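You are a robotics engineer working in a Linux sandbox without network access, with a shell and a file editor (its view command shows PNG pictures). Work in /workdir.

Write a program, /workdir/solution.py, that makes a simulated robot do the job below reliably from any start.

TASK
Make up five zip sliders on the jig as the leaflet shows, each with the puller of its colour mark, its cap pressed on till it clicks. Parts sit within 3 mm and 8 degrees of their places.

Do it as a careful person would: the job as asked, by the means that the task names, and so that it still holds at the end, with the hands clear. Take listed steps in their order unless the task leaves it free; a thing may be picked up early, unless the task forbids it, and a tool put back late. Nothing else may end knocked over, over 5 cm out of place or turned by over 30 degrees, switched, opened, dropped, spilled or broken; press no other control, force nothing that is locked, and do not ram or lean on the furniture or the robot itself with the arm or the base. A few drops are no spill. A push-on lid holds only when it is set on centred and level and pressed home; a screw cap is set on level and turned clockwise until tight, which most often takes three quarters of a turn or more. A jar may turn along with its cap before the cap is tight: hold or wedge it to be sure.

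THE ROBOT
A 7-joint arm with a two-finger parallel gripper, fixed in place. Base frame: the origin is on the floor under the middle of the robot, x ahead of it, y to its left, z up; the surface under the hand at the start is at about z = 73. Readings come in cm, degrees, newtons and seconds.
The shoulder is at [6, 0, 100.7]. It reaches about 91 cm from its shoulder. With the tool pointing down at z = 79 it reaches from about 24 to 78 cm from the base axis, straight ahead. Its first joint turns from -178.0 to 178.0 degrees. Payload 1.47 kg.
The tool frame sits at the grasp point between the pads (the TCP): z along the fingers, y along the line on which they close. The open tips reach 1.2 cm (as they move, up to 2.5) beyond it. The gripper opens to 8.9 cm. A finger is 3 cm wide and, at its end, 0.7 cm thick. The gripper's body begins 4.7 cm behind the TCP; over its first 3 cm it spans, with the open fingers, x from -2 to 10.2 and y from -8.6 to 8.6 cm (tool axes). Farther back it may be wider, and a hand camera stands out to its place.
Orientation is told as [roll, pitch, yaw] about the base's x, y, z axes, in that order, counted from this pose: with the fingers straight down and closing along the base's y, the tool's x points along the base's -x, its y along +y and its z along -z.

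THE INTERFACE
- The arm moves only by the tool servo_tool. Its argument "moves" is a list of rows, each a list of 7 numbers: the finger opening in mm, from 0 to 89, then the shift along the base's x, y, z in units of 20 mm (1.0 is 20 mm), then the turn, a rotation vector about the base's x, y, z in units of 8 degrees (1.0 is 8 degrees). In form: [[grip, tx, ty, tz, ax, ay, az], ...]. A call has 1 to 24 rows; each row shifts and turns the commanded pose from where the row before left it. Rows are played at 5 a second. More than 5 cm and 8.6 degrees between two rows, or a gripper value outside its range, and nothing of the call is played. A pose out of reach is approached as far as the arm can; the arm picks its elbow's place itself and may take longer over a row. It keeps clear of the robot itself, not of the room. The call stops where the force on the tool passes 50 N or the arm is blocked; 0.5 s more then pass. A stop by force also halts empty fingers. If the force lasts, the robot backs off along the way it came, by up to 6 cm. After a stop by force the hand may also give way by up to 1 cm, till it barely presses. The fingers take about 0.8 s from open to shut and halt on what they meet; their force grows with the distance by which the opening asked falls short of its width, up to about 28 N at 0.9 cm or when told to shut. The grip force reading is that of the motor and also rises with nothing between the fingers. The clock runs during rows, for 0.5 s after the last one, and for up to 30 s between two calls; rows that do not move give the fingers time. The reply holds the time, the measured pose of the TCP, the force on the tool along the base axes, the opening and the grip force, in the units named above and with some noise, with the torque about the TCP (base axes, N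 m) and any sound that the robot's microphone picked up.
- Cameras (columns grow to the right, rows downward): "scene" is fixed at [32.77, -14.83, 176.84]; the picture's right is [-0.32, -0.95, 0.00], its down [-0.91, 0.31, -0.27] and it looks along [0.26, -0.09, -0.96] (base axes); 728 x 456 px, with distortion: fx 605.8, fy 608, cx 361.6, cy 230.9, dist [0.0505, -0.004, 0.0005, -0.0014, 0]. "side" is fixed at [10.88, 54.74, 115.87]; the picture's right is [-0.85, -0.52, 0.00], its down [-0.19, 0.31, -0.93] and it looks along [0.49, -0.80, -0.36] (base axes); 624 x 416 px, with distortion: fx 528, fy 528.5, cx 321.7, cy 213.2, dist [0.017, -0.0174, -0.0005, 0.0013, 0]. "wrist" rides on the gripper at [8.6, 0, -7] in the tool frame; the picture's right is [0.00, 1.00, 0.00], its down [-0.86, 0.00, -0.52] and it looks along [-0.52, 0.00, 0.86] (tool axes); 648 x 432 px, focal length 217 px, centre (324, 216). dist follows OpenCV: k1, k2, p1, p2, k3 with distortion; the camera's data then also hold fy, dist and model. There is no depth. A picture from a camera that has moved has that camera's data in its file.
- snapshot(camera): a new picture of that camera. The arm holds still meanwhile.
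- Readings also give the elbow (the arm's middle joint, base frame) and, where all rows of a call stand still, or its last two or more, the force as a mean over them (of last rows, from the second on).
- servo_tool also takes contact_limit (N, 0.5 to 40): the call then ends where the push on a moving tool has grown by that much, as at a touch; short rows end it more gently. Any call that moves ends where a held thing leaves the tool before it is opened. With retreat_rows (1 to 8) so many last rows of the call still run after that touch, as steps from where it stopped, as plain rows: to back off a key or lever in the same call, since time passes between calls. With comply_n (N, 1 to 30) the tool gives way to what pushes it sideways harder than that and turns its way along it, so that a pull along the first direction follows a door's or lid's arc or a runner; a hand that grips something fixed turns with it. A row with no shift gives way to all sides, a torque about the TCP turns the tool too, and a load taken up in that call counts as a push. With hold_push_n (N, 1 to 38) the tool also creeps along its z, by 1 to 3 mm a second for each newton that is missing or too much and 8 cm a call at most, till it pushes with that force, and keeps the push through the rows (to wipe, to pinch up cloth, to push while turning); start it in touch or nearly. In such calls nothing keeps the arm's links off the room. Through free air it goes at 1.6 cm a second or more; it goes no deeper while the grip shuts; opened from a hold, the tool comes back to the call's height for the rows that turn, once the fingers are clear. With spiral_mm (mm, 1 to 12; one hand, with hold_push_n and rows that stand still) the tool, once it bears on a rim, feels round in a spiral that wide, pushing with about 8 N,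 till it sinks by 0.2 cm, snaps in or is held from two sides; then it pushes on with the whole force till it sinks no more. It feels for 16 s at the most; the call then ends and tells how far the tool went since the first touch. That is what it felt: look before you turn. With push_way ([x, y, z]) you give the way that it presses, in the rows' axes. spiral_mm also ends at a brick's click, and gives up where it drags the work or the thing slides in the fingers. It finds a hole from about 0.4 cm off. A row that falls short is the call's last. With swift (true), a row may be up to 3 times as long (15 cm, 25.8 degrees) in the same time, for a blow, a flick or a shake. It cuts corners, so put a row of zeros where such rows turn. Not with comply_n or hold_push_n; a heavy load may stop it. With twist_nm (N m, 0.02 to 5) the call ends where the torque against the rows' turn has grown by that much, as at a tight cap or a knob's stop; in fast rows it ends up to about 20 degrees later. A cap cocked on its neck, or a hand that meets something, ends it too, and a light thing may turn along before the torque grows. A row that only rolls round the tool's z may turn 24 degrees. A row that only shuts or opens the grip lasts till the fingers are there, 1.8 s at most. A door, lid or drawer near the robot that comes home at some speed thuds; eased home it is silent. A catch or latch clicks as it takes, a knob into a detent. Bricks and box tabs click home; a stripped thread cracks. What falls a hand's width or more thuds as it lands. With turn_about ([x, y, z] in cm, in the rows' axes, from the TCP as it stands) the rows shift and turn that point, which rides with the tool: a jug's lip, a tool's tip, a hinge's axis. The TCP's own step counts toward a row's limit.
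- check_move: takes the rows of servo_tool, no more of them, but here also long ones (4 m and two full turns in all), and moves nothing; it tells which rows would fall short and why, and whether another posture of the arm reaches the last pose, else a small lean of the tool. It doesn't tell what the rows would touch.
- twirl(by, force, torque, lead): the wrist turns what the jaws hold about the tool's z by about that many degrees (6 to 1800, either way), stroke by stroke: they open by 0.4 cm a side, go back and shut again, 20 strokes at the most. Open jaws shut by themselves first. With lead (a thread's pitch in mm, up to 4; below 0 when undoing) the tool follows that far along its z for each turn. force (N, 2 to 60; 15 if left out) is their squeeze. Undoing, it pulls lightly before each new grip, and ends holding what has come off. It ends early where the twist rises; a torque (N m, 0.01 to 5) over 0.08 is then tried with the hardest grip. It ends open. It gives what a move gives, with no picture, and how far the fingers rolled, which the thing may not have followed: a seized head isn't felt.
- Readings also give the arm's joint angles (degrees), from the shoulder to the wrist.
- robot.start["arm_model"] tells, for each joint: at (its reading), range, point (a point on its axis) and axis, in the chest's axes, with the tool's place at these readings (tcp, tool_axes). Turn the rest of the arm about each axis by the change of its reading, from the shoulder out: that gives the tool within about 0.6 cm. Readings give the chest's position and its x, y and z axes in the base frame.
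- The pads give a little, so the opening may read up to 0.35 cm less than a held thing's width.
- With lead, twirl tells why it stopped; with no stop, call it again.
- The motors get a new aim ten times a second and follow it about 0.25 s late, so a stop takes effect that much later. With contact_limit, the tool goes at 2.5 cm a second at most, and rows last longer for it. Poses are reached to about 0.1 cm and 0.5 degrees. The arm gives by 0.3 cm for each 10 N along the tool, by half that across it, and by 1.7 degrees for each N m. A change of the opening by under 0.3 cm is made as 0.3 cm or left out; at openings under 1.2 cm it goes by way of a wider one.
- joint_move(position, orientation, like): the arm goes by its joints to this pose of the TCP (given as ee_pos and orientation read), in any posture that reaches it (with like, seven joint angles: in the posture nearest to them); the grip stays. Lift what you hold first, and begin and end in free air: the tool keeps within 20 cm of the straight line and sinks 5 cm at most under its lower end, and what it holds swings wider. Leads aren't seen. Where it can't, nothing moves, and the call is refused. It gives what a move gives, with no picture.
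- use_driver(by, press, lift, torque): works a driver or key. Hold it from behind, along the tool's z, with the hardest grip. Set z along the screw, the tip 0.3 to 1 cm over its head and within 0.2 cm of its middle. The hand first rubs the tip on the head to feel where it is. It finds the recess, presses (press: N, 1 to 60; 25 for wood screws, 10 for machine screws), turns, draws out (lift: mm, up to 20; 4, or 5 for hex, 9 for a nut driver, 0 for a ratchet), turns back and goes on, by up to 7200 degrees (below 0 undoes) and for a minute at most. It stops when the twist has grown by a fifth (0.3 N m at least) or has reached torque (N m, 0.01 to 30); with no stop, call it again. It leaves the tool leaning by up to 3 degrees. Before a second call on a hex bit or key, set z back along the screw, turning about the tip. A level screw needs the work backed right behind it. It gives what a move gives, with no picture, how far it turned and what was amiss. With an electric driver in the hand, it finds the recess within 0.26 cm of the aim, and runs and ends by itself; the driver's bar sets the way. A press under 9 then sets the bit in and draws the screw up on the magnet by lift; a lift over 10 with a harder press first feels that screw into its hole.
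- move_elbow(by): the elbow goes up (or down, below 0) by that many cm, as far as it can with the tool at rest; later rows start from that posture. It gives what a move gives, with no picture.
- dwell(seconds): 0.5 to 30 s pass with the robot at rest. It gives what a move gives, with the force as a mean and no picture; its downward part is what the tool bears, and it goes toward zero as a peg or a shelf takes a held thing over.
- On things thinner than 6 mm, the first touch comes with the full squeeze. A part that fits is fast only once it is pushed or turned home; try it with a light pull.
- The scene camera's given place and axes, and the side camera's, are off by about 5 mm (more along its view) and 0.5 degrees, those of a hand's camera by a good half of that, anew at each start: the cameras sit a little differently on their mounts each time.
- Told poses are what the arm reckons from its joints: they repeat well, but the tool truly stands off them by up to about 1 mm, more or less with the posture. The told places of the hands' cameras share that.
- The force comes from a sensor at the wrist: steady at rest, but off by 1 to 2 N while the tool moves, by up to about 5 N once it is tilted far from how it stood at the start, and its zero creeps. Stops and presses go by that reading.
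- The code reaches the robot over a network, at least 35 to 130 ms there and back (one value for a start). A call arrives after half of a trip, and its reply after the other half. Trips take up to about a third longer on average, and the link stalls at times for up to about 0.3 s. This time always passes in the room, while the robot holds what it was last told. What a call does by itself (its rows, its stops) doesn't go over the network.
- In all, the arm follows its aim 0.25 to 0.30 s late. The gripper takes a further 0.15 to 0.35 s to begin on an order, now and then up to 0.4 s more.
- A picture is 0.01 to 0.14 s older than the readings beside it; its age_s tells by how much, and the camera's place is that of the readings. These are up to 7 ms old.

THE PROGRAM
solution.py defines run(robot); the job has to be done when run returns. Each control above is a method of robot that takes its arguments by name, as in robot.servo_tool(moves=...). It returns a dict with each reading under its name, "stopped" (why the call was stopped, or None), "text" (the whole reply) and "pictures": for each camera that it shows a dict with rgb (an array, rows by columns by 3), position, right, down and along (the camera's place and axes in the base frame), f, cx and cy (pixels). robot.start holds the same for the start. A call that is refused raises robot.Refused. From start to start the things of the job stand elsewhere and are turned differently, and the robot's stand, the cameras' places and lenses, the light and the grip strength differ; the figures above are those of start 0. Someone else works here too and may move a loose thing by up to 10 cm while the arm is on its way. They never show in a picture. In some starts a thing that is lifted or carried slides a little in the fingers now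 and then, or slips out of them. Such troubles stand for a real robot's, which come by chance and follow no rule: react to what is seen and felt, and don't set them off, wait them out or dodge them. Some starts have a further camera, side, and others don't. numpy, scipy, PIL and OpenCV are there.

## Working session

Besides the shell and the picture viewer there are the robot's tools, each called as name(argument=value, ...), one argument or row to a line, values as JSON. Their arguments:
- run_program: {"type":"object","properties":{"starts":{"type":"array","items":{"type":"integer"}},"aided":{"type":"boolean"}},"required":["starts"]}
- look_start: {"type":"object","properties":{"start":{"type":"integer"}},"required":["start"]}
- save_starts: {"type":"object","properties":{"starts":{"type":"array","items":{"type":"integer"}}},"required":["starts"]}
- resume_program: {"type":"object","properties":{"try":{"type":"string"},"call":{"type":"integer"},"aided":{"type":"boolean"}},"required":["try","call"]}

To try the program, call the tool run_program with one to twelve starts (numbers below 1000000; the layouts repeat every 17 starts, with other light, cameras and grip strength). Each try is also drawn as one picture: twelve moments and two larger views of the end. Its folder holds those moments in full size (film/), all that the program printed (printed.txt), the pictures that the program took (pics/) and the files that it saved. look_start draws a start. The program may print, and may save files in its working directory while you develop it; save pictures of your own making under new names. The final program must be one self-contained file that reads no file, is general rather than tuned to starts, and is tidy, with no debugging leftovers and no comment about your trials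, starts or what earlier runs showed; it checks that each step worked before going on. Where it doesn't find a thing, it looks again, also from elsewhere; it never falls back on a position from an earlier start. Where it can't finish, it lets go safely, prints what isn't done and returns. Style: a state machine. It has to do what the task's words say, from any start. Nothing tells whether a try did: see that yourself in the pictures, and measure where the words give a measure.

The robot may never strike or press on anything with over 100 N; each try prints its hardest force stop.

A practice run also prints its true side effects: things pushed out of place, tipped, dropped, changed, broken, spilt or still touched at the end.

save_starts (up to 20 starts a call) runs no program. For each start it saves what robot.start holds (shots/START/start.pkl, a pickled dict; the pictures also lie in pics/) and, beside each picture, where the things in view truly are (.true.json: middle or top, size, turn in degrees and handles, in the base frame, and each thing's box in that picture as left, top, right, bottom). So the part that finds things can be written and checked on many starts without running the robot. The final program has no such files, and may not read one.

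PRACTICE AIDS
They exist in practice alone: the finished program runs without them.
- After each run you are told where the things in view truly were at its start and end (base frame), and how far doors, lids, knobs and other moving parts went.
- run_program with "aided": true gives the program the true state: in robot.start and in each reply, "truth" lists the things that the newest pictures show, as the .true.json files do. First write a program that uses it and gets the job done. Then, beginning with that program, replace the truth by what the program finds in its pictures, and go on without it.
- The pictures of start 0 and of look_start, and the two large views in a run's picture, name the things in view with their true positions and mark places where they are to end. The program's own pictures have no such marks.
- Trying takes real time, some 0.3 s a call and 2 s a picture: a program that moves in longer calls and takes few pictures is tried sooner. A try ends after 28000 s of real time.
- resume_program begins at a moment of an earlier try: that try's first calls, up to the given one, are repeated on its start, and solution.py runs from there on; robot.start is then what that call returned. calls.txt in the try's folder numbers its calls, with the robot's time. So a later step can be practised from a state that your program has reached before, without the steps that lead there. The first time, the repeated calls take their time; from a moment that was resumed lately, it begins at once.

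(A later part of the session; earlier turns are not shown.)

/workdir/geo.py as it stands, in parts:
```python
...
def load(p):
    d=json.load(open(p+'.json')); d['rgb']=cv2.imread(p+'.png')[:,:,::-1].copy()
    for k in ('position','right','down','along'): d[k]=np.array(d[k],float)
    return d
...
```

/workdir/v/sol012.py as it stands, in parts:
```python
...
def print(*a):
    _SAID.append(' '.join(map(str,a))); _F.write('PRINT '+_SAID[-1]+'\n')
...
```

run_program(
  starts=[1,2,4,6,7,9,10,11,12,13,14,15],
  aided=true,
)

```text
start 1: the program ran to its end; ended at 684 s after 566 calls; force stops 0; side effects: none; picture: runs/012_start1/film.png
truly, at the start (base frame, cm): zip slider middle [62.3, 34.1, 74.8], turned -44.0 degrees; red enamel puller middle [57.7, -23.9, 74.8], turned -87.0 degrees; zip slider middle [65.2, 40.7, 74.5], turned -176.0 degrees; yellow enamel puller middle [68.7, -18.5, 74.8], turned -91.0 degrees; zip slider middle [51.4, 9.4, 74.6], turned -108.0 degrees; green enamel puller middle [57.7, -29.9, 74.8], turned -88.0 degrees; zip slider middle [56.3, 24.3, 74.8], turned -66.0 degrees; blue enamel puller middle [57.7, -18.0, 74.8], turned -90.0 degrees; zip slider middle [54.2, 37.2, 74.8], turned 72.0 degrees; orange enamel puller middle [68.7, -25.4, 74.8], turned -88.0 degrees; slider cap middle [67.5, 19.8, 74.3], turned -24.0 degrees; slider cap middle [71.4, 39.7, 74.3], turned 144.0 degrees; slider cap middle [55.0, 30.5, 74.3], turned 135.0 degrees; slider cap middle [77.1, 19.4, 74.3], turned 172.0 degrees; slider cap middle [70.5, 26.1, 74.3], turned -37.0 degrees; slider jig middle [64.3, 2.5, 74.8], turned -90.0 degrees
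truly, at the end (base frame, cm): zip slider middle [64.0, 2.6, 75.6], turned -90.0 degrees; red enamel puller middle [57.7, -23.9, 74.8], turned -87.0 degrees; zip slider middle [64.0, -3.1, 75.6], turned -90.0 degrees; yellow enamel puller middle [68.7, -18.5, 74.8], turned -91.0 degrees; zip slider middle [64.0, 8.1, 75.6], turned -90.0 degrees; green enamel puller middle [57.7, -29.9, 74.8], turned -88.0 degrees; zip slider middle [51.6, 11.2, 74.2], turned -94.0 degrees; blue enamel puller middle [57.7, -18.0, 74.8], turned -90.0 degrees; zip slider middle [64.0, 13.7, 75.6], turned -90.0 degrees; orange enamel puller middle [68.7, -25.4, 74.8], turned -88.0 degrees; slider cap middle [67.5, 19.8, 74.3], turned -24.0 degrees; slider cap middle [71.4, 39.7, 74.3], turned 144.0 degrees; slider cap middle [55.0, 30.5, 74.3], turned 135.0 degrees; slider cap middle [77.1, 19.4, 74.3], turned 172.0 degrees; slider cap middle [70.5, 26.1, 74.3], turned -37.0 degrees; slider jig middle [64.3, 2.5, 74.8], turned -90.0 degrees
t=684 pics=176 said=9 | REGRIP: the slider slipped out of the fingers | SLIDE_ON: the slider caught on its tongue | REGRIP: the slider slipped out of the fingers | PICK_UP: the fingers did not shut on the slider | LOCATE: a slider was not seen well | LOCATE: a slider was not seen well || Not done: no slider on station 5; no puller on station 1; no puller on station 2; no puller on station 3; no puller on station 4; no puller on station 5; no cap on station 1; no cap on station 2; no cap on station 3; no cap on station 4; no cap on station 5

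start 2: the program ran to its end; ended at 953 s after 647 calls; force stops 0; side effects: none; picture: runs/012_start2/film.png
truly, at the start (base frame, cm): zip slider middle [70.4, 12.1, 74.8], turned 39.0 degrees; red enamel puller middle [52.7, -38.9, 74.8], turned -87.0 degrees; zip slider middle [59.6, 18.5, 74.8], turned 99.0 degrees; yellow enamel puller middle [63.7, -33.5, 74.8], turned -91.0 degrees; zip slider middle [69.2, 20.2, 74.8], turned -68.0 degrees; green enamel puller middle [52.7, -44.9, 74.8], turned -88.0 degrees; zip slider middle [46.5, -13.9, 74.6], turned 41.0 degrees; blue enamel puller middle [52.7, -33.0, 74.8], turned -90.0 degrees; zip slider middle [62.9, 11.9, 74.8], turned 13.0 degrees; orange enamel puller middle [63.7, -40.4, 74.8], turned -88.0 degrees; slider cap middle [71.7, -0.9, 74.3], turned 134.0 degrees; slider cap middle [45.9, 24.3, 73.5], turned -163.0 degrees; slider cap middle [52.5, 20.6, 74.3], turned -90.0 degrees; slider cap middle [73.6, 6.8, 74.1], turned 122.0 degrees; slider cap middle [53.6, 14.0, 74.3], turned 8.0 degrees; slider jig middle [59.3, -12.5, 74.8], turned -90.0 degrees
truly, at the end (base frame, cm): zip slider middle [59.1, -18.1, 75.6], turned -90.0 degrees; red enamel puller middle [61.4, -1.2, 75.9], turned -90.0 degrees; zip slider middle [59.1, -1.3, 75.6], turned -91.0 degrees; yellow enamel puller middle [61.6, -6.9, 75.9], turned -90.0 degrees; zip slider middle [59.1, -23.7, 75.6], turned -91.0 degrees; green enamel puller middle [61.5, -12.5, 75.9], turned -90.0 degrees; zip slider middle [59.1, -6.9, 75.6], turned -92.0 degrees; blue enamel puller middle [61.5, -18.0, 75.9], turned -90.0 degrees; zip slider middle [59.1, -12.5, 75.6], turned -90.0 degrees; orange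 enamel puller middle [61.4, -23.7, 75.9], turned -90.0 degrees; slider cap middle [59.2, -1.3, 76.6], turned -91.0 degrees; slider cap middle [59.2, -23.7, 76.6], turned 89.0 degrees; slider cap middle [59.2, -18.1, 76.6], turned -90.0 degrees; slider cap middle [59.2, -12.5, 76.6], turned 90.0 degrees; slider cap middle [59.2, -6.9, 76.6], turned -90.0 degrees; slider jig middle [59.4, -12.5, 74.8], turned -90.0 degrees
t=953 pics=118 said=3 | SET_DOWN: the slider slipped out of the fingers | LAY_ON: the puller slipped out of the fingers || All five zip sliders are made up.

start 4: the program ran to its end; ended at 834 s after 569 calls; force stops 0; side effects: none; picture: runs/012_start4/film.png
truly, at the start (base frame, cm): zip slider middle [46.0, 6.8, 74.4], turned 166.0 degrees; red enamel puller middle [52.7, -38.9, 74.8], turned -87.0 degrees; zip slider middle [63.6, 22.5, 74.8], turned 5.0 degrees; yellow enamel puller middle [63.7, -33.5, 74.8], turned -91.0 degrees; zip slider middle [56.0, 6.7, 74.8], turned 13.0 degrees; green enamel puller middle [52.7, -44.9, 74.8], turned -88.0 degrees; zip slider middle [45.5, -17.4, 74.3], turned -94.0 degrees; blue enamel puller middle [52.7, -33.0, 74.8], turned -90.0 degrees; zip slider middle [61.5, 13.5, 74.8], turned 43.0 degrees; orange enamel puller middle [63.7, -40.4, 74.8], turned -88.0 degrees; slider cap middle [68.0, 6.3, 74.3], turned 115.0 degrees; slider cap middle [53.9, 26.4, 73.4], turned 156.0 degrees; slider cap middle [69.8, 23.0, 74.3], turned -93.0 degrees; slider cap middle [72.5, -1.2, 74.3], turned -165.0 degrees; slider cap middle [71.1, 16.0, 74.3], turned -146.0 degrees; slider jig middle [59.3, -12.5, 74.8], turned -90.0 degrees
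truly, at the end (base frame, cm): zip slider middle [59.1, -23.7, 75.6], turned -90.0 degrees; red enamel puller middle [61.5, -1.2, 75.9], turned -90.0 degrees; zip slider middle [59.1, -18.1, 75.6], turned -91.0 degrees; yellow enamel puller middle [61.5, -6.9, 75.9], turned -90.0 degrees; zip slider middle [59.1, -1.3, 75.6], turned -90.0 degrees; green enamel puller middle [61.5, -12.5, 75.9], turned -90.0 degrees; zip slider middle [59.1, -12.5, 75.6], turned -90.0 degrees; blue enamel puller middle [61.5, -18.1, 75.9], turned -90.0 degrees; zip slider middle [59.1, -6.8, 75.6], turned -90.0 degrees; orange enamel puller middle [61.5, -23.7, 75.9], turned -90.0 degrees; slider cap middle [59.2, -6.8, 76.6], turned 90.0 degrees; slider cap middle [59.2, -18.1, 76.6], turned 91.0 degrees; slider cap middle [59.2, -23.7, 76.6], turned -91.0 degrees; slider cap middle [59.2, -1.3, 76.6], turned -91.0 degrees; slider cap middle [59.2, -12.5, 76.6], turned -90.0 degrees; slider jig middle [59.4, -12.5, 74.8], turned -90.0 degrees
t=834 pics=102 said=2 | SET_DOWN: the puller slipped out of the fingers || All five zip sliders are made up.

start 6: the program ran to its end; ended at 795 s after 571 calls; force stops 0; side effects: none; picture: runs/012_start6/film.png
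truly, at the start (base frame, cm): zip slider middle [60.8, 17.5, 74.8], turned -88.0 degrees; red enamel puller middle [52.7, -38.9, 74.8], turned -87.0 degrees; zip slider middle [46.1, -3.6, 74.4], turned -20.0 degrees; yellow enamel puller middle [63.7, -33.5, 74.8], turned -91.0 degrees; zip slider middle [47.2, 17.5, 74.8], turned 174.0 degrees; green enamel puller middle [52.7, -44.9, 74.8], turned -88.0 degrees; zip slider middle [74.0, 10.2, 74.4], turned 167.0 degrees; blue enamel puller middle [52.7, -33.0, 74.8], turned -90.0 degrees; zip slider middle [47.5, 2.0, 74.8], turned -20.0 degrees; orange enamel puller middle [63.7, -40.4, 74.8], turned -88.0 degrees; slider cap middle [68.6, -23.6, 74.3], turned 25.0 degrees; slider cap middle [71.3, 18.1, 74.3], turned 147.0 degrees; slider cap middle [60.8, 13.7, 74.3], turned 151.0 degrees; slider cap middle [72.6, -22.5, 74.3], turned 21.0 degrees; slider cap middle [67.0, 22.2, 74.3], turned 80.0 degrees
truly, at the end (base frame, cm): zip slider middle [59.1, -18.2, 75.6], turned -90.0 degrees; red enamel puller middle [61.4, -1.3, 75.9], turned -90.0 degrees; zip slider middle [59.1, -12.6, 75.6], turned -90.0 degrees; yellow enamel puller middle [61.5, -7.0, 75.9], turned -90.0 degrees; zip slider middle [59.1, -1.4, 75.6], turned -90.0 degrees; green enamel puller middle [61.5, -12.6, 75.9], turned -90.0 degrees; zip slider middle [59.1, -23.8, 75.6], turned -88.0 degrees; blue enamel puller middle [61.5, -18.1, 75.9], turned -91.0 degrees; zip slider middle [59.1, -7.0, 75.6], turned -90.0 degrees; orange enamel puller middle [61.5, -23.8, 75.9], turned -90.0 degrees; slider cap middle [59.2, -1.4, 76.6], turned 89.0 degrees; slider cap middle [59.2, -18.2, 76.6], turned 90.0 degrees; slider cap middle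 [59.2, -7.0, 76.6], turned 90.0 degrees; slider cap middle [59.2, -12.6, 76.6], turned 90.0 degrees; slider cap middle [59.2, -23.8, 76.6], turned 90.0 degrees; slider jig middle [59.4, -12.5, 74.8], turned -90.0 degrees
t=795 pics=109 said=3 | REGRIP: the slider slipped out of the fingers | PICK_UP: the puller slipped out of the fingers || All five zip sliders are made up.

start 7: the program ran to its end; ended at 937 s after 640 calls; force stops 0; side effects: none; picture: runs/012_start7/film.png
truly, at the start (base frame, cm): zip slider middle [48.1, -30.1, 74.8], turned 158.0 degrees; red enamel puller middle [52.7, -48.9, 74.8], turned -87.0 degrees; zip slider middle [69.8, 13.4, 74.8], turned -64.0 degrees; yellow enamel puller middle [63.7, -43.5, 74.8], turned -91.0 degrees; zip slider middle [62.2, 5.0, 74.8], turned 40.0 degrees; green enamel puller middle [52.7, -54.9, 74.8], turned -88.0 degrees; zip slider middle [46.2, 8.7, 74.5], turned -175.0 degrees; blue enamel puller middle [52.7, -43.0, 74.8], turned -90.0 degrees; zip slider middle [49.7, 16.3, 73.9], turned -87.0 degrees; orange enamel puller middle [63.7, -50.4, 74.8], turned -88.0 degrees; slider cap middle [74.3, -12.1, 73.4], turned -101.0 degrees; slider cap middle [71.4, 7.1, 74.3], turned -11.0 degrees; slider cap middle [50.6, -20.3, 74.3], turned 18.0 degrees; slider cap middle [69.0, -24.1, 74.3], turned 118.0 degrees; slider cap middle [57.1, 6.3, 74.3], turned -97.0 degrees; slider jig middle [59.3, -22.5, 74.8], turned -90.0 degrees
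truly, at the end (base frame, cm): zip slider middle [59.1, -22.6, 75.6], turned -90.0 degrees; red enamel puller middle [61.5, -11.4, 75.9], turned -90.0 degrees; zip slider middle [59.1, -28.2, 75.6], turned -90.0 degrees; yellow enamel puller middle [61.5, -16.9, 75.9], turned -89.0 degrees; zip slider middle [59.1, -17.0, 75.6], turned -90.0 degrees; green enamel puller middle [61.5, -22.5, 75.9], turned -90.0 degrees; zip slider middle [59.1, -11.4, 75.6], turned -90.0 degrees; blue enamel puller middle [61.5, -28.2, 75.9], turned -90.0 degrees; zip slider middle [59.1, -33.8, 75.6], turned -90.0 degrees; orange enamel puller middle [61.5, -33.7, 75.9], turned -90.0 degrees; slider cap middle [59.2, -28.2, 76.6], turned 90.0 degrees; slider cap middle [59.2, -33.8, 76.6], turned -91.0 degrees; slider cap middle [59.2, -11.4, 76.6], turned 90.0 degrees; slider cap middle [59.2, -22.6, 76.6], turned 89.0 degrees; slider cap middle [59.2, -17.0, 76.6], turned -91.0 degrees; slider jig middle [59.4, -22.5, 74.8], turned -90.0 degrees
t=937 pics=128 said=1 |  || All five zip sliders are made up.

start 9: the program ran to its end; ended at 263 s after 179 calls; force stops 0; side effects: none; picture: runs/012_start9/film.png
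truly, at the start (base frame, cm): zip slider middle [62.8, 26.2, 74.4], turned 69.0 degrees; red enamel puller middle [52.7, -38.9, 74.8], turned -87.0 degrees; zip slider middle [46.0, -4.0, 74.3], turned 10.0 degrees; yellow enamel puller middle [63.7, -33.5, 74.8], turned -91.0 degrees; zip slider middle [69.3, 12.4, 74.8], turned 162.0 degrees; green enamel puller middle [52.7, -44.9, 74.8], turned -88.0 degrees; zip slider middle [48.1, 10.0, 74.8], turned -36.0 degrees; blue enamel puller middle [52.7, -33.0, 74.8], turned -90.0 degrees; zip slider middle [49.6, 1.3, 74.8], turned 102.0 degrees; orange enamel puller middle [63.7, -40.4, 74.8], turned -88.0 degrees; slider cap middle [70.1, 2.4, 74.3], turned 64.0 degrees; slider cap middle [70.9, 22.8, 74.3], turned -34.0 degrees; slider cap middle [56.4, 24.4, 74.3], turned -73.0 degrees; slider cap middle [74.1, -17.0, 73.9], turned 124.0 degrees; slider cap middle [55.7, 18.4, 74.3], turned 158.0 degrees
truly, at the end (base frame, cm): zip slider middle [62.8, 26.3, 74.3], turned 70.0 degrees; red enamel puller middle [52.7, -38.9, 74.8], turned -87.0 degrees; zip slider middle [59.0, -12.5, 75.6], turned -90.0 degrees; yellow enamel puller middle [63.7, -33.5, 74.8], turned -91.0 degrees; zip slider middle [59.0, -18.1, 75.6], turned -90.0 degrees; green enamel puller middle [52.7, -44.9, 74.8], turned -88.0 degrees; zip slider middle [59.0, -1.3, 75.6], turned -90.0 degrees; blue enamel puller middle [52.7, -33.0, 74.8], turned -90.0 degrees; zip slider middle [59.0, -6.9, 75.6], turned -90.0 degrees; orange enamel puller middle [63.7, -40.4, 74.8], turned -88.0 degrees; slider cap middle [70.1, 2.4, 74.3], turned 64.0 degrees; slider cap middle [70.9, 22.8, 74.3], turned -34.0 degrees; slider cap middle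 [56.4, 24.4, 74.3], turned -73.0 degrees; slider cap middle [74.1, -17.0, 73.9], turned 125.0 degrees; slider cap middle [55.7, 18.4, 74.3], turned 158.0 degrees; slider jig middle [59.3, -12.5, 74.8], turned -90.0 degrees
t=263 pics=37 said=4 | PICK_UP: a pose is out of reach | RECOVER: a pose is out of reach | FINISH: a pose is out of reach || Not done: no slider on station 5; no puller on station 1; no puller on station 2; no puller on station 3; no puller on station 4; no puller on station 5; no cap on station 1; no cap on station 2; no cap on station 3; no cap on station 4; no cap on station 5

start 10: the program ran to its end; ended at 1270 s after 972 calls; force stops 0; side effects: none; picture: runs/012_start10/film.png
truly, at the start (base frame, cm): zip slider middle [51.3, 21.3, 74.8], turned 92.0 degrees; red enamel puller middle [52.7, -28.9, 74.8], turned -87.0 degrees; zip slider middle [61.1, 27.9, 74.8], turned 146.0 degrees; yellow enamel puller middle [63.7, -23.5, 74.8], turned -91.0 degrees; zip slider middle [47.3, 5.8, 74.8], turned -28.0 degrees; green enamel puller middle [52.7, -34.9, 74.8], turned -88.0 degrees; zip slider middle [46.1, -9.1, 74.4], turned 10.0 degrees; blue enamel puller middle [52.7, -23.0, 74.8], turned -90.0 degrees; zip slider middle [46.0, 23.3, 74.5], turned -133.0 degrees; orange enamel puller middle [63.7, -30.4, 74.8], turned -88.0 degrees; slider cap middle [72.5, 16.2, 74.3], turned -136.0 degrees; slider cap middle [48.7, 17.3, 74.3], turned 64.0 degrees; slider cap middle [61.9, 35.5, 74.1], turned -169.0 degrees; slider cap middle [72.1, 2.9, 74.3], turned -116.0 degrees; slider cap middle [50.6, 31.1, 74.3], turned -90.0 degrees; slider jig middle [59.3, -2.5, 74.8], turned -90.0 degrees
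truly, at the end (base frame, cm): zip slider middle [59.1, -2.5, 75.6], turned -90.0 degrees; red enamel puller middle [61.5, 8.9, 75.9], turned -90.0 degrees; zip slider middle [59.1, -8.1, 75.6], turned -88.0 degrees; yellow enamel puller middle [61.4, 3.0, 75.9], turned -90.0 degrees; zip slider middle [59.1, 3.2, 75.6], turned -90.0 degrees; green enamel puller middle [61.5, -2.6, 75.9], turned -89.0 degrees; zip slider middle [59.1, -13.6, 75.6], turned -90.0 degrees; blue enamel puller middle [61.4, -8.2, 75.9], turned -90.0 degrees; zip slider middle [59.1, 8.8, 75.6], turned -91.0 degrees; orange enamel puller middle [61.5, -13.8, 75.9], turned -90.0 degrees; slider cap middle [59.2, -2.5, 76.6], turned 90.0 degrees; slider cap middle [59.2, 3.2, 76.6], turned 90.0 degrees; slider cap middle [61.9, 35.6, 74.1], turned -169.0 degrees; slider cap middle [59.2, 8.8, 76.6], turned 89.0 degrees; slider cap middle [59.2, -8.1, 76.6], turned -90.0 degrees; slider jig middle [59.4, -2.5, 74.8], turned -90.0 degrees
t=1270 pics=205 said=35 | SET_DOWN: the slider slipped out of the fingers | REGRIP: the slider slipped out of the fingers | LOCATE: a pose is out of reach | LOCATE: a pose is out of reach | LOCATE: a pose is out of reach | LOCATE: a pose is out of reach || Not done: no cap on station 5

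start 11: the program ran to its end; ended at 901 s after 661 calls; force stops 0; side effects: none; picture: runs/012_start11/film.png
truly, at the start (base frame, cm): zip slider middle [70.9, 9.5, 74.8], turned 101.0 degrees; red enamel puller middle [52.7, -38.9, 74.8], turned -87.0 degrees; zip slider middle [74.1, 17.6, 74.3], turned -12.0 degrees; yellow enamel puller middle [63.7, -33.5, 74.8], turned -91.0 degrees; zip slider middle [45.9, 21.4, 74.4], turned -37.0 degrees; green enamel puller middle [52.7, -44.9, 74.8], turned -88.0 degrees; zip slider middle [46.4, -9.8, 74.6], turned 118.0 degrees; blue enamel puller middle [52.7, -33.0, 74.8], turned -90.0 degrees; zip slider middle [59.8, 12.2, 74.8], turned 172.0 degrees; orange enamel puller middle [63.7, -40.4, 74.8], turned -88.0 degrees; slider cap middle [72.2, -7.6, 74.3], turned -96.0 degrees; slider cap middle [61.6, 22.2, 74.3], turned -147.0 degrees; slider cap middle [53.3, 5.1, 74.3], turned 12.0 degrees; slider cap middle [71.0, -2.0, 74.3], turned -151.0 degrees; slider cap middle [67.1, 14.7, 74.3], turned -104.0 degrees; slider jig middle [59.3, -12.5, 74.8], turned -90.0 degrees
truly, at the end (base frame, cm): zip slider middle [59.1, -18.2, 75.6], turned -90.0 degrees; red enamel puller middle [61.4, -1.3, 75.9], turned -90.0 degrees; zip slider middle [59.1, -23.8, 75.6], turned -90.0 degrees; yellow enamel puller middle [61.5, -7.0, 75.9], turned -90.0 degrees; zip slider middle [59.1, -1.3, 75.6], turned -90.0 degrees; green enamel puller middle [61.4, -12.6, 75.9], turned -90.0 degrees; zip slider middle [59.1, -7.0, 75.6], turned -90.0 degrees; blue enamel puller middle [61.5, -18.1, 75.9], turned -90.0 degrees; zip slider middle [59.1, -12.6, 75.6], turned -90.0 degrees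; orange enamel puller middle [61.4, -23.8, 75.9], turned -90.0 degrees; slider cap middle [59.2, -12.6, 76.6], turned 90.0 degrees; slider cap middle [59.2, -23.8, 76.6], turned -90.0 degrees; slider cap middle [59.2, -1.3, 76.6], turned 89.0 degrees; slider cap middle [59.2, -7.0, 76.6], turned -90.0 degrees; slider cap middle [59.2, -18.2, 76.6], turned -91.0 degrees; slider jig middle [59.4, -12.5, 74.8], turned -90.0 degrees
t=901 pics=117 said=1 |  || All five zip sliders are made up.

start 12: the program ran to its end; ended at 844 s after 627 calls; force stops 0; side effects: none; picture: runs/012_start12/film.png
truly, at the start (base frame, cm): zip slider middle [53.8, -13.1, 74.8], turned -74.0 degrees; red enamel puller middle [57.7, -38.9, 74.8], turned -87.0 degrees; zip slider middle [52.4, 26.5, 74.3], turned 124.0 degrees; yellow enamel puller middle [68.7, -33.5, 74.8], turned -91.0 degrees; zip slider middle [66.9, 26.1, 74.4], turned 54.0 degrees; green enamel puller middle [57.7, -44.9, 74.8], turned -88.0 degrees; zip slider middle [75.3, 22.4, 74.8], turned -149.0 degrees; blue enamel puller middle [57.7, -33.0, 74.8], turned -90.0 degrees; zip slider middle [53.9, 5.3, 74.8], turned 79.0 degrees; orange enamel puller middle [68.7, -40.4, 74.8], turned -88.0 degrees; slider cap middle [74.1, -10.3, 74.3], turned 132.0 degrees; slider cap middle [61.8, 11.5, 74.3], turned -42.0 degrees; slider cap middle [60.3, 20.5, 74.3], turned -116.0 degrees; slider cap middle [74.3, -16.6, 74.3], turned -161.0 degrees; slider cap middle [66.1, 17.0, 74.3], turned 28.0 degrees
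truly, at the end (base frame, cm): zip slider middle [64.1, -6.9, 75.6], turned -90.0 degrees; red enamel puller middle [66.6, -1.3, 75.9], turned -90.0 degrees; zip slider middle [64.1, -18.1, 75.6], turned -90.0 degrees; yellow enamel puller middle [66.5, -6.8, 75.9], turned -89.0 degrees; zip slider middle [64.1, -12.5, 75.6], turned -90.0 degrees; green enamel puller middle [66.5, -12.6, 75.9], turned -90.0 degrees; zip slider middle [64.1, -23.8, 75.6], turned -90.0 degrees; blue enamel puller middle [66.5, -18.1, 75.9], turned -91.0 degrees; zip slider middle [64.1, -1.3, 75.6], turned -90.0 degrees; orange enamel puller middle [66.5, -23.7, 75.9], turned -90.0 degrees; slider cap middle [64.2, -1.3, 76.6], turned 90.0 degrees; slider cap middle [64.2, -6.9, 76.6], turned -90.0 degrees; slider cap middle [64.2, -23.8, 76.6], turned -91.0 degrees; slider cap middle [64.2, -12.5, 76.6], turned -90.0 degrees; slider cap middle [64.2, -18.1, 76.6], turned 90.0 degrees; slider jig middle [64.4, -12.5, 74.8], turned -90.0 degrees
t=844 pics=115 said=1 |  || All five zip sliders are made up.

start 13: the program ran to its end; ended at 1169 s after 1017 calls; force stops 0; side effects: none; picture: runs/012_start13/film.png
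truly, at the start (base frame, cm): zip slider middle [56.4, 12.6, 74.8], turned 76.0 degrees; red enamel puller middle [52.7, -38.9, 74.8], turned -87.0 degrees; zip slider middle [46.2, -4.6, 74.5], turned 116.0 degrees; yellow enamel puller middle [63.7, -33.5, 74.8], turned -91.0 degrees; zip slider middle [65.5, 26.4, 74.4], turned 165.0 degrees; green enamel puller middle [52.7, -44.9, 74.8], turned -88.0 degrees; zip slider middle [45.9, 11.0, 74.4], turned 79.0 degrees; blue enamel puller middle [52.7, -33.0, 74.8], turned -90.0 degrees; zip slider middle [50.3, 25.5, 74.6], turned 22.0 degrees; orange enamel puller middle [63.7, -40.4, 74.8], turned -88.0 degrees; slider cap middle [70.1, -5.3, 74.3], turned 161.0 degrees; slider cap middle [46.4, 15.3, 74.0], turned -126.0 degrees; slider cap middle [65.0, 21.4, 74.3], turned 19.0 degrees; slider cap middle [73.7, 5.4, 74.0], turned -88.0 degrees; slider cap middle [71.5, 17.8, 74.3], turned 74.0 degrees; slider jig middle [59.3, -12.5, 74.8], turned -90.0 degrees
truly, at the end (base frame, cm): zip slider middle [59.0, -6.9, 75.6], turned -90.0 degrees; red enamel puller middle [61.5, -1.2, 75.9], turned -90.0 degrees; zip slider middle [59.0, -23.7, 75.6], turned -90.0 degrees; yellow enamel puller middle [61.4, -6.9, 75.9], turned -90.0 degrees; zip slider middle [59.0, -12.5, 75.6], turned -90.0 degrees; green enamel puller middle [61.5, -12.6, 75.9], turned -90.0 degrees; zip slider middle [59.0, -1.2, 75.6], turned -91.0 degrees; blue enamel puller middle [61.4, -18.1, 75.9], turned -90.0 degrees; zip slider middle [59.0, -18.1, 75.6], turned -90.0 degrees; orange enamel puller middle [63.7, -40.4, 74.8], turned -88.0 degrees; slider cap middle [70.1, -5.3, 74.3], turned 161.0 degrees; slider cap middle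 [46.4, 15.3, 74.0], turned -128.0 degrees; slider cap middle [65.0, 21.4, 74.3], turned 19.0 degrees; slider cap middle [73.8, 5.4, 74.0], turned -89.0 degrees; slider cap middle [71.5, 17.8, 74.3], turned 74.0 degrees; slider jig middle [59.3, -12.5, 74.8], turned -90.0 degrees
t=1169 pics=212 said=48 | REGRIP: the slider slipped out of the fingers | REGRIP: the slider slipped out of the fingers | LOCATE: a pose is out of reach | PICK_UP: a pose is out of reach | PICK_UP: a pose is out of reach | LOCATE: a pose is out of reach || Not done: no puller on station 5; no cap on station 1; no cap on station 2; no cap on station 3; no cap on station 4; no cap on station 5

start 14: the program ran to its end; ended at 1137 s after 858 calls; force stops 0; side effects: none; picture: runs/012_start14/film.png
truly, at the start (base frame, cm): zip slider middle [63.9, 23.7, 74.8], turned -75.0 degrees; red enamel puller middle [52.7, -38.9, 74.8], turned -87.0 degrees; zip slider middle [69.5, 24.9, 74.8], turned 31.0 degrees; yellow enamel puller middle [63.7, -33.5, 74.8], turned -91.0 degrees; zip slider middle [62.5, 13.2, 74.8], turned -20.0 degrees; green enamel puller middle [52.7, -44.9, 74.8], turned -88.0 degrees; zip slider middle [57.8, 7.5, 74.8], turned -109.0 degrees; blue enamel puller middle [52.7, -33.0, 74.8], turned -90.0 degrees; zip slider middle [45.5, 16.5, 74.3], turned -111.0 degrees; orange enamel puller middle [63.7, -40.4, 74.8], turned -88.0 degrees; slider cap middle [70.9, -0.1, 74.3], turned 139.0 degrees; slider cap middle [48.4, 2.0, 74.3], turned 18.0 degrees; slider cap middle [54.1, 23.8, 74.3], turned -44.0 degrees; slider cap middle [74.0, -18.7, 73.9], turned 117.0 degrees; slider cap middle [45.7, 12.5, 73.4], turned -115.0 degrees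; slider jig middle [59.3, -12.5, 74.8], turned -90.0 degrees
truly, at the end (base frame, cm): zip slider middle [59.1, -18.1, 75.6], turned -90.0 degrees; red enamel puller middle [61.6, -1.3, 75.9], turned -90.0 degrees; zip slider middle [59.1, -23.6, 75.6], turned -90.0 degrees; yellow enamel puller middle [61.5, -6.9, 75.9], turned -89.0 degrees; zip slider middle [59.1, -12.5, 75.6], turned -90.0 degrees; green enamel puller middle [61.4, -12.5, 75.9], turned -90.0 degrees; zip slider middle [59.1, -7.0, 75.6], turned -89.0 degrees; blue enamel puller middle [61.5, -18.1, 75.9], turned -90.0 degrees; zip slider middle [59.1, -1.4, 75.6], turned -90.0 degrees; orange enamel puller middle [61.5, -23.7, 75.9], turned -90.0 degrees; slider cap middle [59.2, -12.5, 76.6], turned 90.0 degrees; slider cap middle [59.2, -1.4, 76.6], turned 88.0 degrees; slider cap middle [59.2, -18.1, 76.6], turned -90.0 degrees; slider cap middle [65.0, 8.0, 74.3], turned 98.0 degrees; slider cap middle [59.2, -7.0, 76.6], turned -90.0 degrees; slider jig middle [59.4, -12.5, 74.8], turned -90.0 degrees
t=1137 pics=168 said=17 | REGRIP: the slider slipped out of the fingers | PICK_UP: a pose is out of reach | PICK_UP: a pose is out of reach | PICK_UP: a pose is out of reach | PICK_UP: a pose is out of reach | PICK_UP: a pose is out of reach || Not done: no cap on station 5

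start 15: the program ran to its end; ended at 892 s after 654 calls; force stops 0; side effects: none; picture: runs/012_start15/film.png
truly, at the start (base frame, cm): zip slider middle [52.2, -1.5, 74.8], turned 60.0 degrees; red enamel puller middle [57.7, -28.9, 74.8], turned -87.0 degrees; zip slider middle [51.4, 35.6, 74.4], turned 138.0 degrees; yellow enamel puller middle [68.7, -23.5, 74.8], turned -91.0 degrees; zip slider middle [68.5, 20.4, 74.8], turned 2.0 degrees; green enamel puller middle [57.7, -34.9, 74.8], turned -88.0 degrees; zip slider middle [51.5, 18.3, 74.6], turned 121.0 degrees; blue enamel puller middle [57.7, -23.0, 74.8], turned -90.0 degrees; zip slider middle [62.3, 27.6, 74.8], turned -168.0 degrees; orange enamel puller middle [68.7, -30.4, 74.8], turned -88.0 degrees; slider cap middle [75.2, 13.1, 74.3], turned -93.0 degrees; slider cap middle [73.9, 19.9, 74.3], turned 76.0 degrees; slider cap middle [52.4, 12.1, 74.3], turned -34.0 degrees; slider cap middle [73.7, -10.1, 74.3], turned 136.0 degrees; slider cap middle [67.6, 36.9, 73.4], turned -76.0 degrees; slider jig middle [64.3, -2.5, 74.8], turned -90.0 degrees
truly, at the end (base frame, cm): zip slider middle [64.1, 3.1, 75.6], turned -90.0 degrees; red enamel puller middle [66.5, 8.7, 75.9], turned -90.0 degrees; zip slider middle [64.1, -13.7, 75.6], turned -90.0 degrees; yellow enamel puller middle [66.5, 3.2, 75.9], turned -89.0 degrees; zip slider middle [64.1, -2.5, 75.6], turned -90.0 degrees; green enamel puller middle [66.6, -2.5, 75.9], turned -89.0 degrees; zip slider middle [64.1, 8.8, 75.6], turned -90.0 degrees; blue enamel puller middle [66.5, -8.0, 75.9], turned -90.0 degrees; zip slider middle [64.1, -8.1, 75.6], turned -90.0 degrees; orange enamel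 puller middle [66.6, -13.6, 75.9], turned -90.0 degrees; slider cap middle [64.2, 3.1, 76.6], turned 89.0 degrees; slider cap middle [64.2, -8.1, 76.6], turned 90.0 degrees; slider cap middle [64.2, 8.8, 76.6], turned -91.0 degrees; slider cap middle [64.2, -2.5, 76.6], turned 90.0 degrees; slider cap middle [64.2, -13.7, 76.6], turned -91.0 degrees; slider jig middle [64.4, -2.5, 74.8], turned -90.0 degrees
t=892 pics=115 said=1 |  || All five zip sliders are made up.
```

```bash
cd /workdir; tail -42 runs/012_start9/log.txt | cut -c1-230; tail -12 runs/012_start9/calls.txt | cut -c1-400
```

```text
CHECK t=239 n=3 part=('slider', [69.26, 12.43, 74.43], 1)
   t 239.7 p [59.06, -18.11, 80.3] o [0.1, 0.2, -180.0] F [0.1, -0.2, -0.2] op 1.80 0.1  
   t 241.4 p [53.82, -18.07, 80.28] o [0.0, 15.2, -179.8] F [0.3, -0.5, -0.2] op 8.87 0.0  
   t 242.4 p [53.89, -18.1, 78.75] o [0.0, 15.2, -179.8] F [0.4, -0.5, 0.0] op 8.87 0.0  
   LOOK 33
  track_jig (True, [59.28, -12.43, 74.73], -0.0, (0.67))
  examine slider 0.89 [-0.31  0.02]
  SIT 3 {'slider': (-0.06, 0.02, 0.0)}
CHOOSE t=242 n=3 part=('slider', [69.26, 12.43, 74.43], 1)
LOCATE t=242 n=3 part=('slider', [62.75, 26.09, 73.95], 0)
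   t 245.5 p [56.39, 23.25, 78.51] o [0.2, 11.9, -155.2] F [0.2, -0.5, 0.1] op 8.87 0.0  
   t 246.5 p [56.43, 23.13, 77.92] o [0.2, 12.0, -155.2] F [0.2, -0.4, -0.1] op 8.87 0.1  
   LOOK 34
  identify (True, 'slider', [62.71, 26.01, 74.03], ((0.88), (6.1)))
   t 247.9 p [55.08, 28.01, 78.02] o [-0.2, 0.0, -155.2] F [-0.1, -0.2, -0.2] op 8.87 0.1  
   LOOK 35
   t 249.4 p [59.16, 18.86, 78.05] o [-0.2, 0.0, -155.3] F [0.2, -0.3, -0.2] op 8.87 0.0  
   LOOK 36
  identify (True, 'slider', [62.72, 26.03, 74.01], ((0.84), (5.7)))
  PLAN slider flat False tilt 29 match 0.84 -> SET_DOWN roll False width 0.5 open 1.7 facing -18 lean 30 at [62.81 27.59 76.78]
PICK_UP t=249 n=4 part=('slider', [62.72, 26.03, 74.01], 1)
   t 251.1 p [59.15, 18.88, 79.29] o [-0.2, 0.0, -155.3] F [0.0, -0.3, -0.2] op 8.87 0.2  
   t 253.3 p [61.87, 26.13, 79.25] o [21.9, 1.2, 173.4] F [0.1, -0.3, -0.5] op 1.71 0.1  
   t 254.1 p [61.86, 26.15, 79.29] o [21.9, 1.2, 173.5] F [-0.3, -0.3, -0.4] op 1.71 0.0  
   t 254.9 p [61.88, 26.04, 79.28] o [21.9, 1.2, 173.0] F [-0.2, -0.1, -0.3] op 1.71 0.1  
   t 255.7 p [61.94, 26.0, 79.29] o [22.2, 1.9, 172.5] F [-0.1, -0.2, -0.1] op 1.71 0.1  
  SETBACK a pose is out of reach
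PRINT PICK_UP: a pose is out of reach
RECOVER t=256 n=4 part=('slider', [62.72, 26.03, 74.01], 1)
   t 257.1 p [60.97, 24.18, 81.3] o [14.8, -2.4, -178.3] F [0.0, 0.0, -0.1] op 1.71 0.0  
   t 258.2 p [61.91, 26.31, 81.43] o [21.0, 1.2, 173.3] F [-0.5, 0.5, -0.2] op 1.71 0.1  
   t 259.0 p [61.93, 26.28, 81.43] o [21.0, 1.2, 173.3] F [-0.1, -0.2, -0.3] op 1.71 0.1  
   t 259.8 p [61.96, 26.24, 81.4] o [21.5, 1.4, 172.8] F [-0.1, -0.1, -0.1] op 1.71 0.1  
  SETBACK a pose is out of reach
PRINT RECOVER: a pose is out of reach
FINISH t=260 n=4 part=('slider', [62.72, 26.03, 74.01], 1)
   t 260.8 p [61.96, 25.87, 85.74] o [21.0, 1.2, 172.8] F [0.1, -0.1, -0.1] op 1.71 0.1  
   t 261.6 p [61.98, 25.79, 86.24] o [21.0, 1.2, 172.8] F [0.0, -0.1, -0.3] op 1.71 0.2  
   t 262.4 p [61.96, 25.74, 86.69] o [21.0, 1.2, 172.8] F [0.1, -0.2, -0.3] op 1.71 0.1  
   t 263.2 p [61.98, 25.66, 87.16] o [20.8, 1.7, 172.8] F [-0.1, -0.1, -0.1] op 1.71 0.1  
PRINT FINISH: a pose is out of reach
PRINT Not done: no slider on station 5; no puller on station 1; no puller on station 2; no puller on station 3; no puller on station 4; no puller on station 5; no cap on station 1; no cap on station 2; no cap on station 3; no cap 
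168 253.3 s servo_tool
169 254.1 s servo_tool
170 254.9 s servo_tool
171 255.7 s servo_tool
172 257.1 s servo_tool
173 258.2 s servo_tool
174 259.0 s servo_tool
175 259.8 s servo_tool
176 260.8 s servo_tool
177 261.6 s servo_tool
178 262.4 s servo_tool
179 263.2 s servo_tool
```

```bash
cd /workdir; for s in 10 13 14; do echo == $s; grep -n "SETBACK" runs/012_start$s/log.txt | head -5; n=$(grep -n "SETBACK a pose" runs/012_start$s/log.txt | head -1 | cut -d: -f1); sed -n "$((n-12)),$((n+6))p" runs/012_start$s/log.txt | cut -c1-200; done
```

```text
== 10
56:  SETBACK the slider slipped out of the fingers
216:  SETBACK the slider slipped out of the fingers
835:  SETBACK a pose is out of reach
854:  SETBACK a pose is out of reach
872:  SETBACK a pose is out of reach
LOCATE t=752 n=3 part=('cap', [62.14, 34.97, 74.13], 0)
   t 753.6 p [53.67, -7.93, 79.28] o [0.4, 14.8, -179.9] F [1.0, -0.5, 0.1] op 8.88 0.0  
   t 756.4 p [56.21, 31.37, 79.27] o [0.1, 11.9, -147.9] F [1.1, -0.6, 0.3] op 8.88 0.1  
   t 757.4 p [56.2, 31.38, 77.83] o [0.1, 12.0, -148.0] F [1.2, -0.6, 0.2] op 8.88 0.0  
   LOOK 97
  identify (True, 'cap', [61.93, 35.46, 73.47], ((0.79), (3.2)))
   t 760.7 p [57.1, 28.02, 78.89] o [0.1, -0.2, -76.2] F [0.7, -0.6, 0.1] op 8.88 0.0  
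   LOOK 98
   t 762.3 p [67.81, 30.7, 78.82] o [0.0, 0.3, -76.1] F [0.2, 0.0, -0.7] op 8.88 0.0  
   t 763.1 p [67.95, 30.57, 78.88] o [0.3, 0.0, -76.2] F [0.8, -0.6, 0.2] op 8.88 0.1  
   t 763.9 p [67.94, 30.58, 78.87] o [0.3, 0.0, -76.2] F [0.9, -0.6, 0.1] op 8.88 0.1  
   t 764.7 p [68.1, 30.59, 78.85] o [0.3, 0.0, -76.2] F [0.8, -0.5, 0.2] op 8.88 0.0  
  SETBACK a pose is out of reach
PRINT LOCATE: a pose is out of reach
RECOVER t=765 n=3 part=('cap', [61.93, 35.46, 73.47], 1)
   t 765.8 p [66.51, 30.04, 81.02] o [0.7, 0.3, -76.2] F [0.9, -0.8, 0.4] op 8.88 0.1  
   t 766.8 p [67.84, 30.58, 81.04] o [0.3, 0.0, -76.2] F [0.9, -0.6, 0.3] op 8.88 0.1  
CHOOSE t=767 n=3 part=('cap', [61.93, 35.46, 73.47], 1)
LOCATE t=767 n=3 part=('cap', [61.93, 35.46, 73.47], 1)
== 13
87:  SETBACK the slider slipped out of the fingers
335:  SETBACK the slider slipped out of the fingers
593:  SETBACK a pose is out of reach
619:  SETBACK a pose is out of reach
644:  SETBACK a pose is out of reach
LOCATE t=538 n=0 part=('puller', [63.75, -40.22, 75.01], 0)
   t 539.0 p [53.76, -1.19, 79.13] o [-0.1, 15.2, -180.0] F [0.6, 0.3, 0.5] op 8.88 0.2  
   t 541.8 p [58.05, -36.32, 79.15] o [0.1, 12.2, 145.1] F [0.8, 0.1, 0.4] op 8.88 0.0  
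   t 542.9 p [57.97, -36.22, 77.79] o [0.1, 12.2, 145.1] F [1.0, 0.1, 0.5] op 8.88 0.0  
   LOOK 80
  identify (True, 'puller', [63.71, -40.38, 74.85], ((0.87), (10.7)))
   t 544.3 p [61.56, -32.79, 78.92] o [0.2, 0.3, 145.2] F [0.6, 0.0, 0.6] op 8.88 0.0  
   LOOK 81
   t 545.6 p [56.54, -40.04, 79.03] o [0.2, 0.2, 145.3] F [0.0, 0.1, 0.0] op 8.88 0.1  
   t 546.5 p [56.45, -40.05, 79.0] o [0.2, 0.2, 145.3] F [0.5, -0.2, 0.4] op 8.88 0.1  
   t 547.3 p [56.43, -40.11, 79.0] o [0.2, 0.1, 145.3] F [0.5, 0.0, 0.4] op 8.88 0.1  
   t 548.1 p [56.3, -40.22, 78.89] o [0.2, 0.1, 145.3] F [0.6, 0.2, 0.5] op 8.88 0.0  
  SETBACK a pose is out of reach
PRINT LOCATE: a pose is out of reach
RECOVER t=548 n=0 part=('puller', [63.71, -40.38, 74.85], 1)
   t 549.1 p [56.78, -39.33, 81.14] o [0.3, 0.4, 145.4] F [0.5, -0.2, 0.5] op 8.88 0.1  
   t 550.1 p [56.45, -39.94, 81.11] o [0.3, 0.4, 145.4] F [0.9, 0.0, 0.5] op 8.88 0.1  
   t 551.2 p [56.44, -39.94, 81.11] o [0.3, 0.4, 145.3] F [0.5, 0.3, 0.5] op 8.88 0.1  
   t 552.4 p [56.36, -40.01, 81.03] o [0.3, 0.4, 145.3] F [0.5, 0.0, 0.3] op 8.88 0.0  
== 14
266:  SETBACK the slider slipped out of the fingers
826:  SETBACK a pose is out of reach
917:  SETBACK a pose is out of reach
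953:  SETBACK a pose is out of reach
987:  SETBACK a pose is out of reach
   t 762.8 p [58.34, 13.78, 79.51] o [0.2, -0.1, -172.4] F [0.2, -0.5, -0.2] op 8.88 0.1  
   t 764.5 p [59.89, 0.86, 79.43] o [0.2, -0.1, -172.4] F [0.0, -0.4, 0.0] op 8.88 0.1  
   t 765.5 p [59.91, 0.88, 78.93] o [0.2, -0.1, -172.4] F [0.4, -0.2, 0.3] op 8.88 0.2  
   LOOK 95
  identify (True, 'cap', [65.1, 8.11, 74.38], ((0.84), (4.0)))
  PLAN cap flat True tilt 0 match 0.84 -> REGRIP roll False width 1.0 open 2.2 facing 8 lean 0 at [65.1   8.11 76.59]
PICK_UP t=766 n=3 part=('cap', [65.1, 8.11, 74.38], 2)
   t 766.8 p [59.94, 0.93, 80.65] o [0.2, -0.1, -172.4] F [0.0, -0.4, -0.5] op 8.88 0.1  
   t 768.4 p [63.06, 5.19, 80.69] o [0.0, 0.1, -172.4] F [0.2, -0.4, -0.2] op 2.28 0.1  
   t 769.3 p [63.08, 5.37, 80.66] o [0.0, 0.1, -172.4] F [0.2, -0.7, 0.1] op 2.28 0.1  
   t 770.2 p [63.11, 5.46, 80.65] o [0.1, 0.3, -172.4] F [0.0, -0.4, -0.3] op 2.28 0.1  
   t 771.1 p [63.17, 5.67, 80.69] o [0.0, 0.5, -172.4] F [0.4, -0.7, 0.3] op 2.28 0.0  
  SETBACK a pose is out of reach
PRINT PICK_UP: a pose is out of reach
RECOVER t=771 n=3 part=('cap', [65.1, 8.11, 74.38], 2)
   t 772.3 p [61.21, 3.18, 82.88] o [-0.1, 1.0, -172.4] F [-0.2, -0.2, -0.1] op 2.28 0.0  
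   t 773.8 p [63.05, 5.66, 82.84] o [0.0, 0.6, -172.4] F [-0.1, -0.3, 0.0] op 2.28 0.0  
CHOOSE t=774 n=3 part=('cap', [65.1, 8.11, 74.38], 2)
LOCATE t=774 n=3 part=('cap', [58.96, -2.88, 75.63], 0)
```

```bash
cd /workdir; grep -E " (771\.1|770\.2) s" runs/012_start14/calls.txt; grep -E " (548\.1) s" runs/012_start13/calls.txt; cat > solution.py <<'E'
def run(robot):
    s=robot.start
    print({k:v for k,v in s.items() if k not in('pictures','truth','arm_model','text')})
    print(s['text'][:900])
    r=robot.check_move(moves=[[20,1,1.5,0,0,0,0]])
    print(r['text'][:900])
E
python - <<'E'
import pickle,glob
s=pickle.load(open(sorted(glob.glob('/workdir/shots/*/start.pkl'))[0],'rb'))
print(s.keys()); print(s['arm_model'])
E
```

```text
543 770.2 s servo_tool
544 771.1 s servo_tool
388 548.1 s servo_tool
dict_keys(['stopped', 'text', 't', 'ee_pos', 'orientation', 'contact_force', 'moment', 'opening', 'grip_force', 'joint angles', 'elbow', 'chest position', 'chest axes', 'pictures', 'arm_model'])
{'at': [-46.47, -29.64, -0.01, 138.67, -0.04, 71.01, 133.46], 'range': [[-175.0, 175.0], [-116.0, 118.0], [-175.0, 175.0], [-3.0, 181.0], [-175.0, 175.0], [-95.0, 178.0], [-175.0, 175.0]], 'point': [[6.0, 0.0, 0.0], [6.0, 0.0, 0.0], [-3.98, 10.51, 25.47], [-0.84, 7.2, 28.06], [23.2, -18.11, 24.22], [23.2, -18.11, 24.22], [28.43, -23.62, 14.52]], 'axis': [[0.0, 0.0, 1.0], [0.725, 0.6887, 0.0], [-0.3406, 0.3586, 0.8692], [0.7251, 0.6886, 0.0001], [0.651, -0.6855, -0.3261], [0.725, 0.6888, -0.0006], [-0.0009, 0.0, -1.0]], 'slides': [False, False, False, False, False, False, False], 'tcp': [28.41, -23.62, -0.46], 'tool_axes': [[-1.0, -0.0012, 0.0009], [-0.0012, 1.0, 0.0], [-0.0009, 0.0, -1.0]]}
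```

resume_program(
  try="runs/012_start14",
  call=544,
)

```text
start 14: the program ran to its end; ended at 771 s after 1 calls; force stops 0; side effects: none; picture: runs/013_start14/film.png
truly, at the start (base frame, cm): zip slider middle [63.9, 23.7, 74.8], turned -75.0 degrees; red enamel puller middle [52.7, -38.9, 74.8], turned -87.0 degrees; zip slider middle [69.5, 24.9, 74.8], turned 31.0 degrees; yellow enamel puller middle [63.7, -33.5, 74.8], turned -91.0 degrees; zip slider middle [62.5, 13.2, 74.8], turned -20.0 degrees; green enamel puller middle [52.7, -44.9, 74.8], turned -88.0 degrees; zip slider middle [57.8, 7.5, 74.8], turned -109.0 degrees; blue enamel puller middle [52.7, -33.0, 74.8], turned -90.0 degrees; zip slider middle [45.5, 16.5, 74.3], turned -111.0 degrees; orange enamel puller middle [63.7, -40.4, 74.8], turned -88.0 degrees; slider cap middle [70.9, -0.1, 74.3], turned 139.0 degrees; slider cap middle [48.4, 2.0, 74.3], turned 18.0 degrees; slider cap middle [54.1, 23.8, 74.3], turned -44.0 degrees; slider cap middle [74.0, -18.7, 73.9], turned 117.0 degrees; slider cap middle [45.7, 12.5, 73.4], turned -115.0 degrees; slider jig middle [59.3, -12.5, 74.8], turned -90.0 degrees
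truly, at the end (base frame, cm): zip slider middle [59.1, -18.1, 75.6], turned -90.0 degrees; red enamel puller middle [61.5, -1.3, 75.9], turned -90.0 degrees; zip slider middle [59.1, -23.6, 75.6], turned -90.0 degrees; yellow enamel puller middle [61.5, -6.9, 75.9], turned -89.0 degrees; zip slider middle [59.1, -12.5, 75.6], turned -90.0 degrees; green enamel puller middle [61.4, -12.5, 75.9], turned -90.0 degrees; zip slider middle [59.1, -7.0, 75.6], turned -89.0 degrees; blue enamel puller middle [61.5, -18.1, 75.9], turned -90.0 degrees; zip slider middle [59.1, -1.4, 75.6], turned -90.0 degrees; orange enamel puller middle [61.5, -23.7, 75.9], turned -90.0 degrees; slider cap middle [59.2, -12.5, 76.6], turned 90.0 degrees; slider cap middle [59.2, -1.3, 76.6], turned 88.0 degrees; slider cap middle [54.1, 23.8, 74.3], turned -44.0 degrees; slider cap middle [65.1, 8.1, 74.3], turned 98.0 degrees; slider cap middle [59.2, -7.0, 76.6], turned -90.0 degrees; slider jig middle [59.4, -12.5, 74.8], turned -90.0 degrees
{'stopped': None, 't': 771.1, 'ee_pos': [63.19, 5.66, 80.68], 'orientation': [0.0, 0.5, -172.4], 'contact_force': [0.4, -0.7, 0.3], 'moment': [0.12, 0.05, -0.01], 'opening': 2.28, 'grip_force': 0.1, 'joint angles': [-3.0, 78.7, 55.9, 27.0, 125.3, -85.2, -168.5], 'elbow': [35.5, 2.81, 103.47], 'out of reach, approached as far as the arm can': 'row 1 (row 1: the arm is stretched; short by 3.2 cm and 0.0 degrees)', "joints allow a turn about the tool's z of": [340.0, -10.0], 'chest position': [0.01, 0.0, 100.7], 'chest axes': [[1.0, 0.0, 0.0], [0.0, 1.0, 0.0], [0.0, 0.0, 1.0]]}
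t: 771.1
ee_pos: [63.19, 5.66, 80.68]
orientation: [0.0, 0.5, -172.4]
contact_force: [0.4, -0.7, 0.3]
moment: [0.12, 0.05, -0.01]
opening: 2.28
grip_force: 0.1
joint angles: [-3.0, 78.7, 55.9, 27.0, 125.3, -85.2, -168.5]
elbow: [35.5, 2.81, 103.47]
out of reach, approached as far as the arm can: row 1 (row 1: the arm is stretched; short by 3.2 cm and 0.0 degrees)
joints allow a turn about the tool's z of: [340.0, -10.0]
chest position: [0.01, 0.0, 100.7]
chest axes: [[1.0, 0.0, 0.0], [0.0, 1.0, 0.0], [0.0, 0.0, 1.0]]
would fall short: row 1 (row 1: the arm is stretched; short by 3.5 cm and 0.0 degrees; another posture of the arm reaches the last pose)
```

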